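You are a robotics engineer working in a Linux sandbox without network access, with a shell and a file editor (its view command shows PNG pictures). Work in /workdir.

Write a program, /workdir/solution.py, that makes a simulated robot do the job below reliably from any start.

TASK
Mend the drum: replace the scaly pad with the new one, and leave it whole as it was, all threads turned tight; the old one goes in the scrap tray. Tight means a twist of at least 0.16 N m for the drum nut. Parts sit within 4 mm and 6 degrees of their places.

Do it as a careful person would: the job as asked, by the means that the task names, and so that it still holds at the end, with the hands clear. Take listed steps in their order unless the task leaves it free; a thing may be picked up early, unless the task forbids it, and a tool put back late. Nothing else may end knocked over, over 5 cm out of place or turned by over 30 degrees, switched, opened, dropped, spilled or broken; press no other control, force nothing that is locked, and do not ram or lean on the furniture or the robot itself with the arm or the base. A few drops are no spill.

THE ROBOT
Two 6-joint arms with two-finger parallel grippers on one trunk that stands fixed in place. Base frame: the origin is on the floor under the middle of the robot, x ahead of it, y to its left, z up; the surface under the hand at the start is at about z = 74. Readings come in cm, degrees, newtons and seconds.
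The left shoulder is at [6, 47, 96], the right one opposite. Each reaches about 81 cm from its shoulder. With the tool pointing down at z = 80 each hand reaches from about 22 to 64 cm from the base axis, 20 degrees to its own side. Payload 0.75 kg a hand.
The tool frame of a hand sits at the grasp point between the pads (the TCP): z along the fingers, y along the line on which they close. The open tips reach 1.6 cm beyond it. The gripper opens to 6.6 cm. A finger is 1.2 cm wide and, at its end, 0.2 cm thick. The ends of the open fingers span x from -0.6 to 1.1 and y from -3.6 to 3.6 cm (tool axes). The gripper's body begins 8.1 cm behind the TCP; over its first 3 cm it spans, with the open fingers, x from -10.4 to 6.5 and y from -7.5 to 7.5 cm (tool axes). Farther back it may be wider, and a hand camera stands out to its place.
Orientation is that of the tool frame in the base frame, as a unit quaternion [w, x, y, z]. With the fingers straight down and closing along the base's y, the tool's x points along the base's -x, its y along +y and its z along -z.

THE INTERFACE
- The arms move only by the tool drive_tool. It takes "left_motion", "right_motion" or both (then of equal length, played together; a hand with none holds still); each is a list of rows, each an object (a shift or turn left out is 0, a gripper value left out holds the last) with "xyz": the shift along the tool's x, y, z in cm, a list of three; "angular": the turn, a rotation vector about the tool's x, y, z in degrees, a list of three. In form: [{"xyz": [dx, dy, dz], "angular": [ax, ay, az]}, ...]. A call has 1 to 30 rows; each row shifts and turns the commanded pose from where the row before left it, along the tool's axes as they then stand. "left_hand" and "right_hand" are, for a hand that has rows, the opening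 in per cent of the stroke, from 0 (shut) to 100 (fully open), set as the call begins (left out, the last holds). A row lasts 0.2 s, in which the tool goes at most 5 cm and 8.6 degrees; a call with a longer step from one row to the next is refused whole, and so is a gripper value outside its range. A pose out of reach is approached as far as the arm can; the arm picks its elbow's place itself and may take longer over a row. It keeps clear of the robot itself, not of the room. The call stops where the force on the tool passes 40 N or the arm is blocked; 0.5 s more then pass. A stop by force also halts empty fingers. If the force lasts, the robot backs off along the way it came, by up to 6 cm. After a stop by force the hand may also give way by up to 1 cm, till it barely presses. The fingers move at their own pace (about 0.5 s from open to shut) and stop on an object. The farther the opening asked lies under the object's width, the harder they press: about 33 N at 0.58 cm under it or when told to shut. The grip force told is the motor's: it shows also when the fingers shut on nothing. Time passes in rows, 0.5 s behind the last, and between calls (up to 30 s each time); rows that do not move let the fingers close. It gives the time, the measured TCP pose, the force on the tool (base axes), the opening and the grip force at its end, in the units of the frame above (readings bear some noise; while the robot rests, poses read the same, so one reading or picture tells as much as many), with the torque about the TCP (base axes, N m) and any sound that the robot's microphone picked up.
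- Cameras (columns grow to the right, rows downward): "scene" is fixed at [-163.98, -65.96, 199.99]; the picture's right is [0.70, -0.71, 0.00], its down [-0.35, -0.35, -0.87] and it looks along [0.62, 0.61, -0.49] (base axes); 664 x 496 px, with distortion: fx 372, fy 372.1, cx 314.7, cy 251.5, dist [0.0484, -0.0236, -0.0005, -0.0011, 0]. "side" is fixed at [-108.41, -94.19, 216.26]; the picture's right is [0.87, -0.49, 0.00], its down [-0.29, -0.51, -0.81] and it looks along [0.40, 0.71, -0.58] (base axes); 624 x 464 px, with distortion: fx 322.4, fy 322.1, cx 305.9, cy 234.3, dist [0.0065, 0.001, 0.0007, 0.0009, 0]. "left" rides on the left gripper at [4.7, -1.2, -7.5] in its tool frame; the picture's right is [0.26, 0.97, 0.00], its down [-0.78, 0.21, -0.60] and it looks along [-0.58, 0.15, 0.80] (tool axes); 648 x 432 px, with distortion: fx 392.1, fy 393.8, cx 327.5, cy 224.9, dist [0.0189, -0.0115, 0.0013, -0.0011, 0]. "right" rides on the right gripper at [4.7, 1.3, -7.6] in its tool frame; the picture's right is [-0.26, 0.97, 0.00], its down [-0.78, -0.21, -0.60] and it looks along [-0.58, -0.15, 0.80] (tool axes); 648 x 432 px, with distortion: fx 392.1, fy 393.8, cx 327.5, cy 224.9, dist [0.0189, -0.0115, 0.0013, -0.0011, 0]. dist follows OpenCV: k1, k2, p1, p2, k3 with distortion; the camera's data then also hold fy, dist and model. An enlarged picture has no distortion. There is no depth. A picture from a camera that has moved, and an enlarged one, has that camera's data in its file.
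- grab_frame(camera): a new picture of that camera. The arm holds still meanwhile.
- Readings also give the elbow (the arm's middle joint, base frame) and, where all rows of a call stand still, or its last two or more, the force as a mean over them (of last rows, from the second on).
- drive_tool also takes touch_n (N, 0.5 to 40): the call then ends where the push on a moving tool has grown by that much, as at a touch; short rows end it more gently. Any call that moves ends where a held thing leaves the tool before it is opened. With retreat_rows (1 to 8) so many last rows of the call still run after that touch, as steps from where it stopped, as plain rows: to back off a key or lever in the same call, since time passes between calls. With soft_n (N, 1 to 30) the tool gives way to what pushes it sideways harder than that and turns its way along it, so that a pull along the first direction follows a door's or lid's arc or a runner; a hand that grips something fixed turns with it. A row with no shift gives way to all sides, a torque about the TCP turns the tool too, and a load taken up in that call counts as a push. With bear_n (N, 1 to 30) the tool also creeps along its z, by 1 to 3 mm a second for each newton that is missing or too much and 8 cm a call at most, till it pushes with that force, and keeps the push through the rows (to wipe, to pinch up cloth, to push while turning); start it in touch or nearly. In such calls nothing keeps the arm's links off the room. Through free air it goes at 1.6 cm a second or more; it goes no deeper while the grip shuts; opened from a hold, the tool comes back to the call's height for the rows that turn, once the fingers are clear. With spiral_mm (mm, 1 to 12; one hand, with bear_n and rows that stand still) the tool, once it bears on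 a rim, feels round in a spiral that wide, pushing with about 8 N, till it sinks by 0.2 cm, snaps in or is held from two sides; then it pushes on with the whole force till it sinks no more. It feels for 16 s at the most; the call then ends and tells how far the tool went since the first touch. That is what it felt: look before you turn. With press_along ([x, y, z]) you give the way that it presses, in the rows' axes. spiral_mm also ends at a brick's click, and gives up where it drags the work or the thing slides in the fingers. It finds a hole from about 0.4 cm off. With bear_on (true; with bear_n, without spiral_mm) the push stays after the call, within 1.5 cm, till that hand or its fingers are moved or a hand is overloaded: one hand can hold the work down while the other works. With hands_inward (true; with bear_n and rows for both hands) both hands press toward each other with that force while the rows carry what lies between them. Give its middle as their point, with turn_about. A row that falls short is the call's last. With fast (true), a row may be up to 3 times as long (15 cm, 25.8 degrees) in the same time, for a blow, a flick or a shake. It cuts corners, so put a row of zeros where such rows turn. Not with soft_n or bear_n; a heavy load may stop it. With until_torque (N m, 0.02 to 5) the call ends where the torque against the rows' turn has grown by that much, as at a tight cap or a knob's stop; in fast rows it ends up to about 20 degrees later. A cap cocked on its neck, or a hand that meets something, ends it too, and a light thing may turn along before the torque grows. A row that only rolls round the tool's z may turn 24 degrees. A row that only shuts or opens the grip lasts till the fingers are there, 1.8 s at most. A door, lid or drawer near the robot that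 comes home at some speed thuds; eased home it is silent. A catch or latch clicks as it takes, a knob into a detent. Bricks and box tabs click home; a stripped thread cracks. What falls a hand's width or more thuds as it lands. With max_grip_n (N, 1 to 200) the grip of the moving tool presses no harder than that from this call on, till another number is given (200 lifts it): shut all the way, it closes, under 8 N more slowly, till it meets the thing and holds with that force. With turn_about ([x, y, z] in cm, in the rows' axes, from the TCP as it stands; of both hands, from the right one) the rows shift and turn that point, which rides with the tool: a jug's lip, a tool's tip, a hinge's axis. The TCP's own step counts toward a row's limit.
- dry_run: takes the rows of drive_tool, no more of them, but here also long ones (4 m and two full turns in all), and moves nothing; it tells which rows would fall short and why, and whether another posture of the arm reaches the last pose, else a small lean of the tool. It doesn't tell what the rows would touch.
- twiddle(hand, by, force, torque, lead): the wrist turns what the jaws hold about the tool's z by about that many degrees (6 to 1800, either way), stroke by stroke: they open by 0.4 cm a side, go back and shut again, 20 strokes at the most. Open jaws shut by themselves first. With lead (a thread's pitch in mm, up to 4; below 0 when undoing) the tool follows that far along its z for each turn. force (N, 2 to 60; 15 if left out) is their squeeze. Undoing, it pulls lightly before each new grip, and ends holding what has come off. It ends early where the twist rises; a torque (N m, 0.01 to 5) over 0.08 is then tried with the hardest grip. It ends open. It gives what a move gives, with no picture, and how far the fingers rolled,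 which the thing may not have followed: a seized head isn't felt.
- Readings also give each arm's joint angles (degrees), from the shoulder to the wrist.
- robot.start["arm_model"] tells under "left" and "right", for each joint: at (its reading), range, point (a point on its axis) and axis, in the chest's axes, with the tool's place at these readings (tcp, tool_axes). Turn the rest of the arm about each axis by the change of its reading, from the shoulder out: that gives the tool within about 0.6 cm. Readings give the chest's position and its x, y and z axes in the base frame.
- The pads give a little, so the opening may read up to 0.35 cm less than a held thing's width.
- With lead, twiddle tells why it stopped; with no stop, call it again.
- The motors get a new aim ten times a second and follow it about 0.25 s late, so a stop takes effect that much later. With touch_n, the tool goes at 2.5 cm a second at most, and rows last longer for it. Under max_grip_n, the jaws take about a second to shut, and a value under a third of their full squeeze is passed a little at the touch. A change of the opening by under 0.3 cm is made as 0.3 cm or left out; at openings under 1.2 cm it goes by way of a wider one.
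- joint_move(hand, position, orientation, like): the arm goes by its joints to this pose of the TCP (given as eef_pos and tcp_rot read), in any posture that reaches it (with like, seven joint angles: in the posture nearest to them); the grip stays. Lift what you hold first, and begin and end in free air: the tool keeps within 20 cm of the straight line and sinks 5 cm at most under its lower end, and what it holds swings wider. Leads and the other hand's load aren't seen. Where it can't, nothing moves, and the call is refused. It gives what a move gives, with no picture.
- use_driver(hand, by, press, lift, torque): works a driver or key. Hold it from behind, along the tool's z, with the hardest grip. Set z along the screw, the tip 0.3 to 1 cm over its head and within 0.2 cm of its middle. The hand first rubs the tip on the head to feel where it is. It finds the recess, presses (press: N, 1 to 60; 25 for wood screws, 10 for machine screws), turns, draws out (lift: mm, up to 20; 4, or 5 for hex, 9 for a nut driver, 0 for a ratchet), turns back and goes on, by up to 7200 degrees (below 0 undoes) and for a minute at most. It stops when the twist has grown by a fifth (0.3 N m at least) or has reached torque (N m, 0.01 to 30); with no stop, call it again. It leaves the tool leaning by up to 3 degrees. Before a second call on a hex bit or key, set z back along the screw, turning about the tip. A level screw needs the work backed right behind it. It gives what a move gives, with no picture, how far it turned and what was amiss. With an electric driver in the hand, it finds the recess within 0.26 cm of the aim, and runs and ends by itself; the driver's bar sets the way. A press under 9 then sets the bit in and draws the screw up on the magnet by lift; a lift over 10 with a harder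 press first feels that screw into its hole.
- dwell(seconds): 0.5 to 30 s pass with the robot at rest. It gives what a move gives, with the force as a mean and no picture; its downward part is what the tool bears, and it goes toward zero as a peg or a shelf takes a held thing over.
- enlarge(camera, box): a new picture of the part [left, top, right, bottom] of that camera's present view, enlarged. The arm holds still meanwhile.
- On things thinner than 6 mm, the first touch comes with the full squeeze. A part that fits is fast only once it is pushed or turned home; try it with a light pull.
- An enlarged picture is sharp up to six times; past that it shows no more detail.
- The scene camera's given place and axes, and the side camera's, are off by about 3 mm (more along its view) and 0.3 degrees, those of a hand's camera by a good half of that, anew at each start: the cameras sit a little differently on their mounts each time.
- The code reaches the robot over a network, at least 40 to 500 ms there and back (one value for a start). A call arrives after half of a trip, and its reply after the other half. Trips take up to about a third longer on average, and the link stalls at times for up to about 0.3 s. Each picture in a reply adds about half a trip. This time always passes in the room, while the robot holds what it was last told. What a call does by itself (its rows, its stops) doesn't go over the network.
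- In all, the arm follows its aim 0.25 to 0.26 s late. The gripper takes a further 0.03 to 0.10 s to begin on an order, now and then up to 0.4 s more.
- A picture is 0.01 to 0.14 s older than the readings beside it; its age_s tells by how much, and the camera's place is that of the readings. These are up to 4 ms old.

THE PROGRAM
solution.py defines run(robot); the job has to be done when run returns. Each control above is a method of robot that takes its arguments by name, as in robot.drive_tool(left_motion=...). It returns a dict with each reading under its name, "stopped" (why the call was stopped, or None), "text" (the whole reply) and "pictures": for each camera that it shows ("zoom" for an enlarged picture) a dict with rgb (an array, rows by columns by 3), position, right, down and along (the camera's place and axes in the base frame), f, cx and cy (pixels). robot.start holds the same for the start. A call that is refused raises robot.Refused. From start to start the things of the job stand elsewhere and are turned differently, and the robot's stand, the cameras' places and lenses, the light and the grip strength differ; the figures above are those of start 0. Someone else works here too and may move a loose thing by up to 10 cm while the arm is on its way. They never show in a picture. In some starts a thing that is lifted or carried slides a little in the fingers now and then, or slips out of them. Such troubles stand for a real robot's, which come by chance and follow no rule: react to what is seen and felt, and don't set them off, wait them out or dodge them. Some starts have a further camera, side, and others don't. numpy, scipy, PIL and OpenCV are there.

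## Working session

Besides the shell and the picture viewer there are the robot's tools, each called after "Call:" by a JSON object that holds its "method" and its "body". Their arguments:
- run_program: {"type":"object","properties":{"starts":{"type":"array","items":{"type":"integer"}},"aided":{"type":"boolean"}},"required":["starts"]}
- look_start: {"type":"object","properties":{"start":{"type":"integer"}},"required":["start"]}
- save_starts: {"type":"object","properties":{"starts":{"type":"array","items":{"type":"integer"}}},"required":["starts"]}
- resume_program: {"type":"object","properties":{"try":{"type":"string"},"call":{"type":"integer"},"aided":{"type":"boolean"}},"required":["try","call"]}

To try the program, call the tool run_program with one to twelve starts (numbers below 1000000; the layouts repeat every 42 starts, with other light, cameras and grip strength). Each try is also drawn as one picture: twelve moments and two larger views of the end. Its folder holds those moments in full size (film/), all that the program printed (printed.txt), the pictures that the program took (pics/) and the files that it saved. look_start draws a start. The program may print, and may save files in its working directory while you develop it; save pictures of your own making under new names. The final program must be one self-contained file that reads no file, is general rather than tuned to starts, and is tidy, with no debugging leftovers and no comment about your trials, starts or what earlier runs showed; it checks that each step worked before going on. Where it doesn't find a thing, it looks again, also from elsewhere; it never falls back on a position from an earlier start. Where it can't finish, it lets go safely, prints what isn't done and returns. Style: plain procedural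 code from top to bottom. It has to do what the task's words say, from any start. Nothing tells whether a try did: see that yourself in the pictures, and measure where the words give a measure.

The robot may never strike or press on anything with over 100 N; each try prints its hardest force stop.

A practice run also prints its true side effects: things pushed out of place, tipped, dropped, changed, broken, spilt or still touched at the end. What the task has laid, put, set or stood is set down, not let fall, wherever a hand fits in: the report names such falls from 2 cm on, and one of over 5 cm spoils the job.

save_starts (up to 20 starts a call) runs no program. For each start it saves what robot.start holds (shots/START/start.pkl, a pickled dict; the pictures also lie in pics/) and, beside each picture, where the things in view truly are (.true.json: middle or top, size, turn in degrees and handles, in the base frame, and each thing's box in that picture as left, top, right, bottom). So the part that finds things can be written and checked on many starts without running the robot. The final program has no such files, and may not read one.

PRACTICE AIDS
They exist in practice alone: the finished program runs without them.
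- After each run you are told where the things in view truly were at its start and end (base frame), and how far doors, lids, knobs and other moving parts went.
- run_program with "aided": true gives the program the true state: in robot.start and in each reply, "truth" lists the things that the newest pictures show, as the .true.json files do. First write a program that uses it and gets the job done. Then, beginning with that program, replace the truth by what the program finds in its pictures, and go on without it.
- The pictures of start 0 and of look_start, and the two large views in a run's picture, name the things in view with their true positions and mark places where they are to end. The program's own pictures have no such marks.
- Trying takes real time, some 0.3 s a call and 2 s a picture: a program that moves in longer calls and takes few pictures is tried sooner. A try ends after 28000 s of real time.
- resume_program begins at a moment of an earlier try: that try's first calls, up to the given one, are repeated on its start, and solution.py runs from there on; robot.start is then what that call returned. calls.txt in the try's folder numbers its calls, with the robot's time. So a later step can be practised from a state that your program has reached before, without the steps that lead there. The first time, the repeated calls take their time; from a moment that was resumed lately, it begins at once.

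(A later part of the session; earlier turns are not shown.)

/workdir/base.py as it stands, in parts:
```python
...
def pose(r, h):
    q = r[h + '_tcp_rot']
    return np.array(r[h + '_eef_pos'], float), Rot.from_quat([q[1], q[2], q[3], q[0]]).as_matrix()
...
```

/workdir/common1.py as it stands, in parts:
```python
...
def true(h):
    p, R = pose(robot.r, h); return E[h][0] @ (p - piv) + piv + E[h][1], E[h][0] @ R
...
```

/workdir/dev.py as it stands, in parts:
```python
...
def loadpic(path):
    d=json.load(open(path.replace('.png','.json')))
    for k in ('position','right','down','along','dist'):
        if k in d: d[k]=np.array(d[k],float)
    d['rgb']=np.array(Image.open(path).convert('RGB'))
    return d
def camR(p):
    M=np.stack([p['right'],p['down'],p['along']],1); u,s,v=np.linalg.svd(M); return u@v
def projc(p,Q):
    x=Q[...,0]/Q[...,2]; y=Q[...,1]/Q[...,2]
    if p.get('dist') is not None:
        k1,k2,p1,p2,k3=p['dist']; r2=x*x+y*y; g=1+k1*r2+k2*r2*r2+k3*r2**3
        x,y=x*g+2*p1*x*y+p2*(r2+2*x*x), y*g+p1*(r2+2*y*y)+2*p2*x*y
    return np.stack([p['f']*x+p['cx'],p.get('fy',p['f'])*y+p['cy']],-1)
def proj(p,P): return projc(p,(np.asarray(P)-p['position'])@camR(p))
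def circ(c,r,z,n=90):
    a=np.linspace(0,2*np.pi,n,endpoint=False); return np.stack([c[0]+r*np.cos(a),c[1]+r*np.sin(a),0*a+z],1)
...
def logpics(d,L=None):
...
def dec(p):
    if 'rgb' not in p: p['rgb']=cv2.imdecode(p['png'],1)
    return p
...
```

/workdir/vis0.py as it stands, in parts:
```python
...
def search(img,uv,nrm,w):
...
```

View /workdir/tmp/m.png

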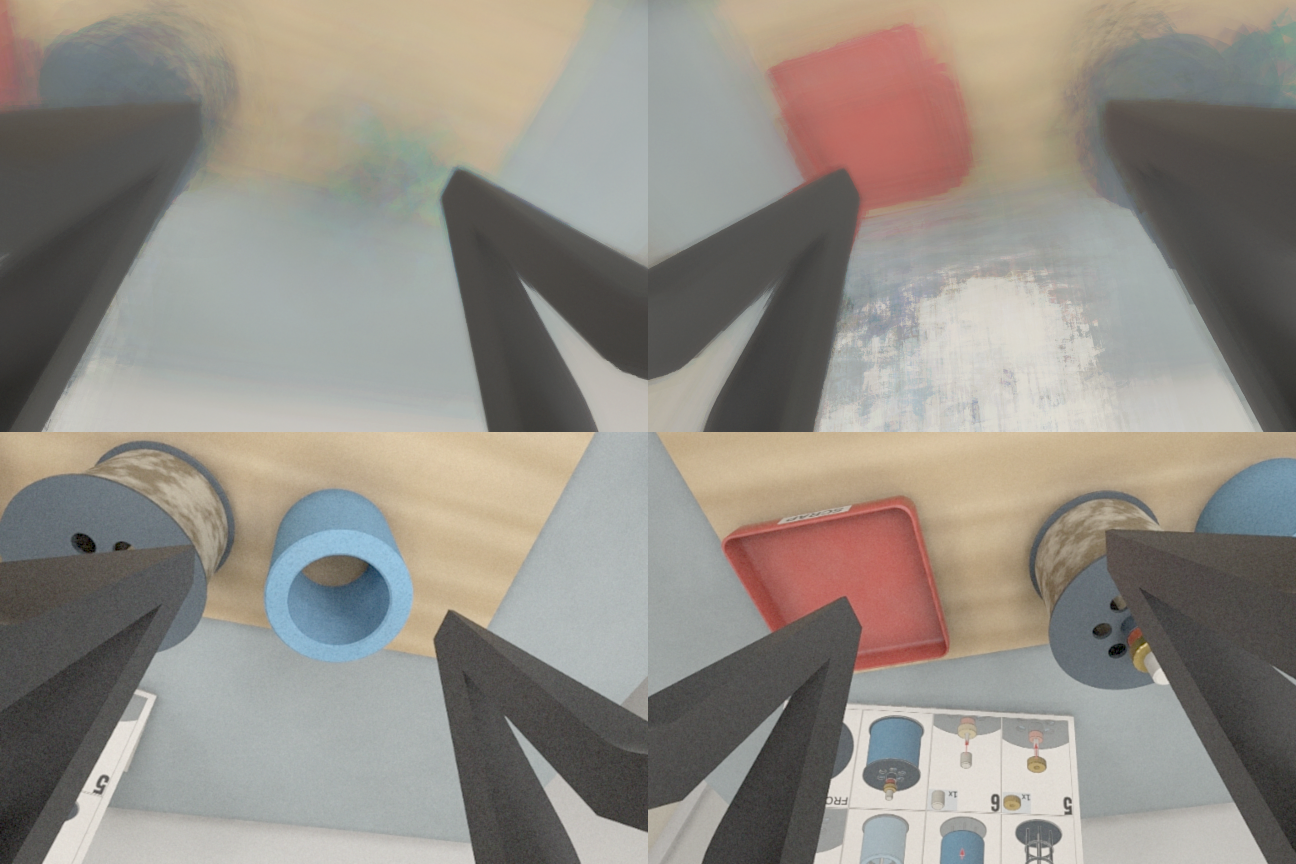

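```bash
cd /workdir && cat > an8.py <<'E'
from dev import *
from base import pose
from scipy.optimize import least_squares
from scipy.ndimage import gaussian_filter1d
exec(open('vis0.py').read())
pics=[]
for s in range(40):
    st=pickle.load(open(f'shots/{s}/start.pkl','rb'))
    for h in ('left','right'):
        p=st['pictures'][h]; P,R=pose(st,h); pics.append((h,p,R.T@(p['position']-P),R.T@camR(p)))
def ray(p,uv):
    K=np.array([[p['f'],0,p['cx']],[0,p['fy'],p['cy']],[0,0,1]]); return np.c_[cv2.undistortPoints(np.array(uv,float)[:,None],K,np.array(p['dist']))[:,0],np.ones(len(uv))]
h,p,C,R=pics[1]; C=np.array([4.7,1.25,-7.55])
for y,uv in ((-3.3,[(195,168),(212,200),(168,431)]),(3.3,[(458,100),(460,130),(615,431)])):
    d=ray(p,uv)@R.T; print(C+d*((y-C[1])/d[:,1])[:,None])
for z,uv in ((1.6,[(190,168),(458,100)]),):
    d=ray(p,uv)@R.T; print(C+d*((z-C[2])/d[:,2])[:,None])
# outer edge by two views (mirror)
d1=ray(p,[(190,168),(0,267)])@R.T; d2=ray(p,[(458,100),(647,110)])@R.T*[1,-1,1]; C2=C*[1,-1,1]
n1=np.cross(*d1); n2=np.cross(*d2)
for z in (1.6,0,-2): print(np.linalg.solve([n1,n2,[0,0,1]],[n1@C,n2@C2,z]))
d1=ray(p,[(212,200),(168,431)])@R.T; d2=ray(p,[(460,130),(615,431)])@R.T*[1,-1,1]
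n1=np.cross(*d1); n2=np.cross(*d2)
for z in (1.6,0,-2): print(np.linalg.solve([n1,n2,[0,0,1]],[n1@C,n2@C2,z]))
E
python an8.py
```

```text
[[ 0.89 -3.3   1.44]
 [-0.13 -3.3   1.45]
 [-1.41 -3.3  -4.09]]
[[ 1.04  3.3   1.19]
 [ 0.31  3.3   1.2 ]
 [-0.7   3.3  -5.26]]
[[ 0.86 -3.5   1.6 ]
 [ 0.87  3.4   1.6 ]]
[ 0.91 -3.28  1.6 ]
[ 1.25 -3.92  0.  ]
[ 1.67 -4.72 -2.  ]
[-0.64 -3.66  1.6 ]
[-1.15 -3.75  0.  ]
[-1.79 -3.87 -2.  ]
```

```bash
cd /workdir && cat >> an8.py <<'E'
print('---')
def bp(uv,z):
    d=ray(p,uv)@R.T; return C+d*((np.array(z)-C[2])/d[:,2])[:,None]
F=np.array([bp([(90,219),(194,168),(212,200),(193,300)],[0,1.55,1.55,-1]),bp([(620,108),(458,100),(460,130),(520,246)],[0,1.55,1.55,-1])])
def pts(F):
    P=[];T=[]
    for f in F:
        for a,b,n in zip(f[:-1],f[1:],(12,6,12)):
            t=np.linspace(.2,.8,n) if n==6 else np.linspace(.12,.88,n); P.append(a+t[:,None]*(b-a)); T.append(np.tile(b-a,(n,1)))
    return np.vstack(P),np.vstack(T)
def meas(i,F,x,w):
    h,p,_,R=pics[i]; m=[1,1 if h=='right' else -1,1]; P,T=pts(F); P=P*m; T=T*m; Cc=C*m+x
    uv=projc(p,(P-Cc)@R); t=projc(p,(P+.01*T-Cc)@R)-uv; t/=np.linalg.norm(t,axis=1)[:,None]; n=t[:,::-1]*[1,-1]
    d,st=search(np.sqrt(p['rgb'].astype(np.float32))*16,uv,n,w); return uv+d[:,None]*n,n,st
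def res(i,F,x,M):
    h,p,_,R=pics[i]; m=[1,1 if h=='right' else -1,1]; return ((projc(p,(pts(F)[0]*m-C*m-x)@R)-M[0])*M[1]).sum(1)
X=np.zeros((80,3))
for it in range(3):
    Ms=[]
    for i in range(80):
        x=np.zeros(3)
        for w in (16,10,5,3):
            M=meas(i,F,x,w); x=least_squares(lambda x:np.r_[res(i,F,x,M),x*2],x,loss='soft_l1',f_scale=w/6).x
        X[i]=x; Ms.append(M)
    mir=np.array([[1,-1,1],[1,1,1]]*40); X-=(X*mir).mean(0)*mir
    F0=F.copy()
    F=least_squares(lambda f:np.r_[np.concatenate([res(i,f.reshape(2,4,3),X[i],Ms[i]) for i in range(80)]),((f.reshape(2,4,3)-F0)*[3,3,300]).ravel()],F.ravel(),loss='soft_l1',f_scale=.5).x.reshape(2,4,3)
    e=np.array([np.median(abs(res(i,F,X[i],Ms[i]))) for i in range(80)]); print(np.median(e),e.max())
print(np.round(F,3).tolist())
G=np.array([q[2] for q in pics])
for k,h in enumerate(('left','right')):
    print(h,X[k::2].mean(0),X[k::2].std(0),abs(X[k::2]).max(0),[np.corrcoef(X[k::2,j],G[k::2,j])[0,1].round(2) for j in range(3)])
print(X[2:4],G[2:4]); print(np.round(np.cov((X*mir).T),4)*100)
E
python an8.py | sed -n '/---/,$p'
```

```text
---
0.26029154942158866 2.0559928945118155
0.1964222863712142 0.5227538737393134
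0.14405821405081723 0.46415209057644585
[[[1.081, -4.433, -0.0], [0.885, -3.267, 1.551], [-0.138, -3.267, 1.551], [-1.381, -3.741, -1.0]], [[1.137, 4.249, -0.0], [0.919, 3.289, 1.552], [-0.127, 3.278, 1.551], [-1.478, 3.692, -1.0]]]
left [ 0.04  0.   -0.04] [0.15 0.1  0.2 ] [0.4  0.28 0.48] [np.float64(0.1), np.float64(0.04), np.float64(0.24)]
right [-0.04  0.    0.04] [0.17 0.12 0.22] [0.4  0.26 0.58] [np.float64(-0.05), np.float64(-0.02), np.float64(-0.12)]
[[-0.04  0.07  0.1 ]
 [-0.2  -0.05  0.42]] [[ 4.6  -1.23 -7.58]
 [ 4.77  1.24 -7.51]]
[[ 2.75  0.46 -2.51]
 [ 0.46  1.23 -0.73]
 [-2.51 -0.73  4.75]]
```

```bash
cd /workdir && cat > an9.py <<'E'
from dev import *
A=logpics('runs/020_start1'); B=logpics('runs/022_start1'); C=logpics('runs/017_start1'); ks=[k for k in B if isinstance(k,int)]; print([(k,B[k]['cam'],B[k]['zoom']) for k in ks][:12])
z=[k for k in ks if B[k]['zoom']][0]; r=[k for k in ks if B[k]['cam']=='right']
def cr(p,x,y,w):
    im=dec(p)['rgb'][max(y-w,0):y+w,x-w:x+w]; return (255*(cv2.resize(im,(370,370),interpolation=cv2.INTER_CUBIC)/255)**.7).astype(np.uint8)
T=[cr(A[27],240,230,150),cr(A[89],240,260,160),cr(B[z],260,230,190),cr(A[121],200,170,170),
   cr(A[22],330,170,80),cr(A[85],330,180,80),cr(B[r[4]],330,170,80),cr(B[r[-1]],330,130,100),
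   cr(A[5],330,100,60),cr(A[59],330,100,60),cr(B[r[1]],330,100,60),cr(C[10],320,90,90)]
Image.fromarray(np.vstack([np.hstack(T[i:i+4]) for i in (0,4,8)])).save('tmp/m.png')
E
python an9.py
```

```text
[(1, 'left', False), (2, 'right', False), (6, 'right', False), (11, 'right', False), (14, 'right', False), (30, 'right', False), (36, 'right', False), (37, 'left', False), (38, 'left', True), (54, 'left', False), (76, 'left', False), (101, 'left', False)]
```

View /workdir/tmp/m.png

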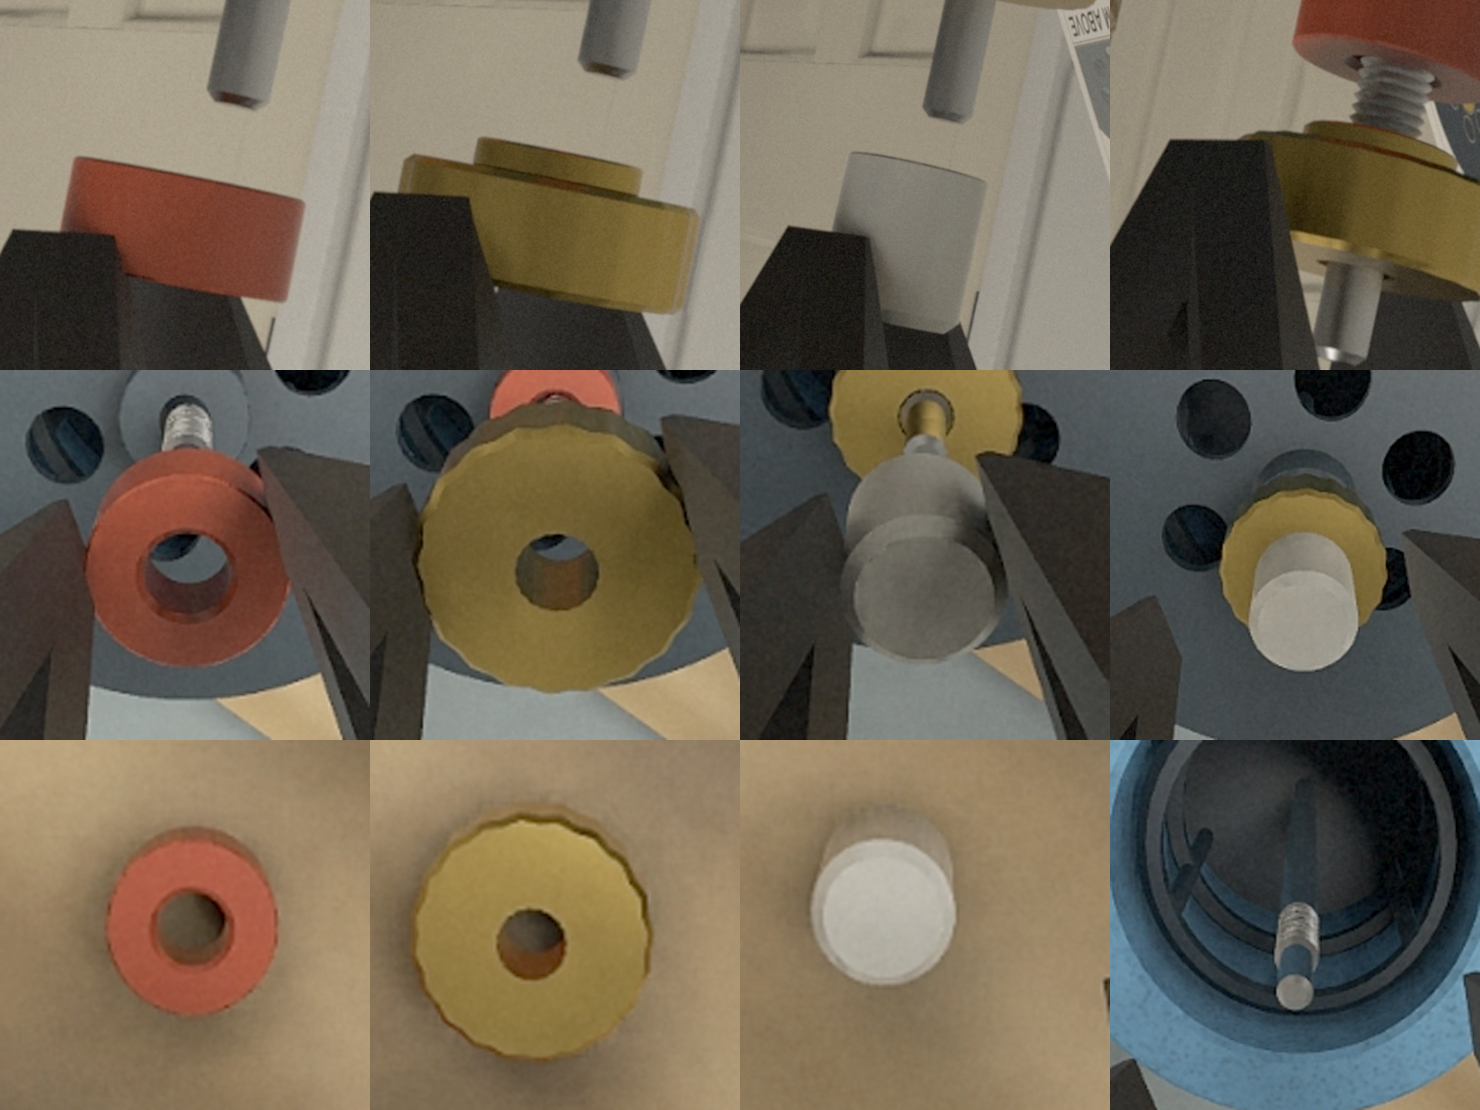

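```bash
cd /workdir && cat > an10.py <<'E'
from dev import *
import glob
S={k:[] for k in ('wheel','pad','tray','wood','table','finger','old')}
for s in range(40):
    T={}
    for f in glob.glob(f'shots/{s}/pics/*.true.json'):
        for t in json.load(open(f))['things']: T[t['name']]=t
    c=np.array(T['drum cage']['centre']); n=T['new pad']['centre']
    for h in ('left','right'):
        p=loadpic(f'shots/{s}/pics/000_{h}.png'); im=cv2.medianBlur(p['rgb'],5).astype(float)
        def samp(P):
            uv=proj(p,P).round().astype(int); ok=(uv[:,0]>0)&(uv[:,0]<647)&(uv[:,1]>0)&(uv[:,1]<431)&((uv[:,1]<85)|((uv[:,0]>235)&(uv[:,0]<425))); uv=uv[ok]
            return np.median(im[uv[:,1],uv[:,0]],0) if len(uv)>8 else None
        for k,P in (('wheel',circ(c,5,89.8)),('pad',circ(n,5.25,87.2)),('tray',circ(c+[-.5,-26.5,0],4,75.6)),('wood',circ(c+[-10,-10 if h=='right' else 10,0],2,75.2)),('table',circ([c[0]+16,p['position'][1]+5],2,74))):
            v=samp(P)
            if v is not None: S[k].append(v)
        S['finger'].append(im[300,60])
for k,v in S.items():
    if not v: continue
    v=np.array(v); f=np.c_[v[:,1],np.log(v[:,0]/v[:,1]),np.log(v[:,2]/v[:,1])]
    print(k,len(v),'G',np.percentile(f[:,0],[0,10,50,90,100]),'r',np.percentile(f[:,1],[0,10,50,90,100]),'b',np.percentile(f[:,2],[0,10,50,90,100]))
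A=logpics('runs/020_start1'); B=logpics('runs/022_start1')
for nm,p,x,y in (('collar',A[5],330,82),('collar hand',A[22],330,200),('nut',A[59],330,85),('nut hand',A[85],330,215),('bush',B[6],318,97),('bush hand',B[36],330,190),('wood',A[5],280,100),('table',A[22],320,300),('wheel',A[22],230,60)):
    v=np.median(dec(p)['rgb'][y-2:y+3,x-2:x+3].reshape(-1,3),0); print(nm,v,np.log(v[[0,2]]/v[1]))
E
python an10.py
```

```text
wheel 58 G [ 45.    52.7   62.    83.15 107.  ] r [-0.27 -0.19 -0.14 -0.09  0.01] b [-0.23  0.02  0.08  0.13  0.15]
pad 34 G [ 34.    90.35 127.   164.8  194.  ] r [-0.51 -0.48 -0.4  -0.12  0.02] b [-0.42 -0.05  0.17  0.24  0.27]
tray 39 G [ 39.   45.4  56.   68.1 122. ] r [-0.08  0.87  0.97  1.04  1.11] b [-0.25 -0.2  -0.13 -0.06 -0.03]
wood 55 G [116.  119.6 138.  164.9 182. ] r [0.05 0.15 0.18 0.22 0.27] b [-0.45 -0.4  -0.36 -0.3  -0.25]
table 80 G [ 19.   91.6 110.  139.2 184. ] r [-0.55 -0.17 -0.07 -0.02  0.18] b [-0.36 -0.07 -0.02  0.06  0.29]
finger 80 G [10.  17.  28.5 36.1 44. ] r [-0.18 -0.05  0.02  0.09  0.22] b [-0.22 -0.13 -0.05  0.03  0.1 ]
collar [153.  63.  43.] [ 0.89 -0.38]
collar hand [77. 34. 24.] [ 0.82 -0.35]
nut [136. 107.  46.] [ 0.24 -0.84]
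nut hand [99. 77. 31.] [ 0.25 -0.91]
bush [161. 156. 142.] [ 0.03 -0.09]
bush hand [65. 62. 54.] [ 0.05 -0.14]
wood [120.  94.  62.] [ 0.24 -0.42]
table [136. 144. 137.] [-0.06 -0.05]
wheel [69. 78. 81.] [-0.12  0.04]
```

```bash
cd /workdir && ls && ls runs | tail -30 && wc -l *.py && cat base.py kin.py
```

```text
an1.py
an10.py
an2.py
an3.py
an4.py
an5.py
an6.py
an7.py
an8.py
an9.py
base.py
bund.py
common1.py
ctl1.py
dev.py
exp1.py
kin.py
mont.py
pics
runs
shots
show.py
solution.py
start0
tmp
top.py
vis0.py
003_start1
004_start1
004_start3
005_start5
006_start1
007_start1
008_start1
009_start5
010_start2
010_start3
010_start4
010_start5
011_start1
012_start1
013_start1
014_start1
015_start1
016_start1
017_start1
018_start1
019_start1
020_start1
021_start1
022_start1
   26 an1.py
   24 an10.py
   28 an2.py
   26 an3.py
   18 an4.py
   19 an5.py
   10 an6.py
   14 an7.py
   57 an8.py
    9 an9.py
   41 base.py
   86 bund.py
   40 common1.py
   80 ctl1.py
   58 dev.py
   16 exp1.py
   23 kin.py
   14 mont.py
   11 show.py
  273 solution.py
   17 top.py
   73 vis0.py
  963 total
import numpy as np, pickle, time, cv2, os
from scipy.spatial.transform import Rotation as Rot
from scipy.optimize import least_squares
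from scipy.ndimage import gaussian_filter1d
np.set_printoptions(precision=2, suppress=True, linewidth=200)
DOWN = np.diag([-1.0, 1.0, -1.0])
def rz(a): return Rot.from_euler('z', a, degrees=True).as_matrix()
def ry(a): return Rot.from_euler('y', a, degrees=True).as_matrix()
def rx(a): return Rot.from_euler('x', a, degrees=True).as_matrix()
def rv(R): return Rot.from_matrix(R).as_rotvec(degrees=True)
def pose(r, h):
    q = r[h + '_tcp_rot']
    return np.array(r[h + '_eef_pos'], float), Rot.from_quat([q[1], q[2], q[3], q[0]]).as_matrix()
def rows_between(p0, R0, p1, R1, step=3.0, turn=7.0):
    v = rv(R0.T @ R1)
    n = int(max(1, np.ceil(np.linalg.norm(p1 - p0) / step), np.ceil(np.linalg.norm(v) / turn)))
    rows = []; R = R0
    for i in range(n):
        rows.append({'xyz': (R.T @ (p1 - p0) / n).tolist(), 'angular': (v / n).tolist()})
        R = R @ Rot.from_rotvec(v / n, degrees=True).as_matrix()
    return rows
def extra(r):
    return [l for l in r['text'].split('\n') if not any(l.startswith(x) for x in ('left_','right_','chest','clock','left joints allow','right joints allow'))]
class Log:
    def __init__(s, robot):
        s.robot = robot; s.n = 0; s.items = []; s.start = robot.start; s.Refused = robot.Refused; s.r = robot.start
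        s.f = open('log.pkl', 'wb'); s.put(0, 'start', {}, robot.start)
    def put(s, n, name, k, r):
        d = dict(r)
        if 'pictures' in d:
            d['pictures'] = {c: dict(p, rgb=cv2.imencode('.png', p['rgb'])[1]) for c, p in d['pictures'].items()}
        pickle.dump((n, name, k, d), s.f); s.f.flush()
    def __getattr__(s, name):
        f = getattr(s.robot, name)
        def g(**k):
            s.n += 1
            r = f(**k)
            if 'left_eef_pos' in r: s.r = r
            s.put(s.n, name, k, r)
            return r
        return g
import numpy as np
from scipy.spatial.transform import Rotation as Rot
def fk(model, q, chest=np.array([0,0,96.])):
    R=np.eye(3); t=np.zeros(3); axes=[]; pts=[]
    for a,p,q0,qq in zip(model['axis'],model['point'],model['at'],q):
        a=np.array(a,float); p=np.array(p,float)
        if not a.any():
            continue
        a/=np.linalg.norm(a)
        axes.append(R@a); pts.append(R@p+t+chest)
        Q=Rot.from_rotvec(a*np.radians(qq-q0)).as_matrix()
        t=t+R@(p-Q@p); R=R@Q
    return R@np.array(model['tcp'])+t+chest, R@np.array(model['tool_axes']).T, np.array(axes), np.array(pts)
IDX=[0,1,3,4,5,6]
def jac(model,q):
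    p,R,A,P=fk(model,q); return np.vstack([np.cross(A,p-P).T,A.T]),p,R
def ik(model,q,p,R):
    q=np.array(q,float)
    for i in range(20):
        J,p0,R0=jac(model,q); e=np.r_[p-p0,Rot.from_matrix(R@R0.T).as_rotvec()]
        q[IDX]+=np.degrees(np.linalg.solve(J,e))
        if abs(e).max()<1e-5: break
    return q
```

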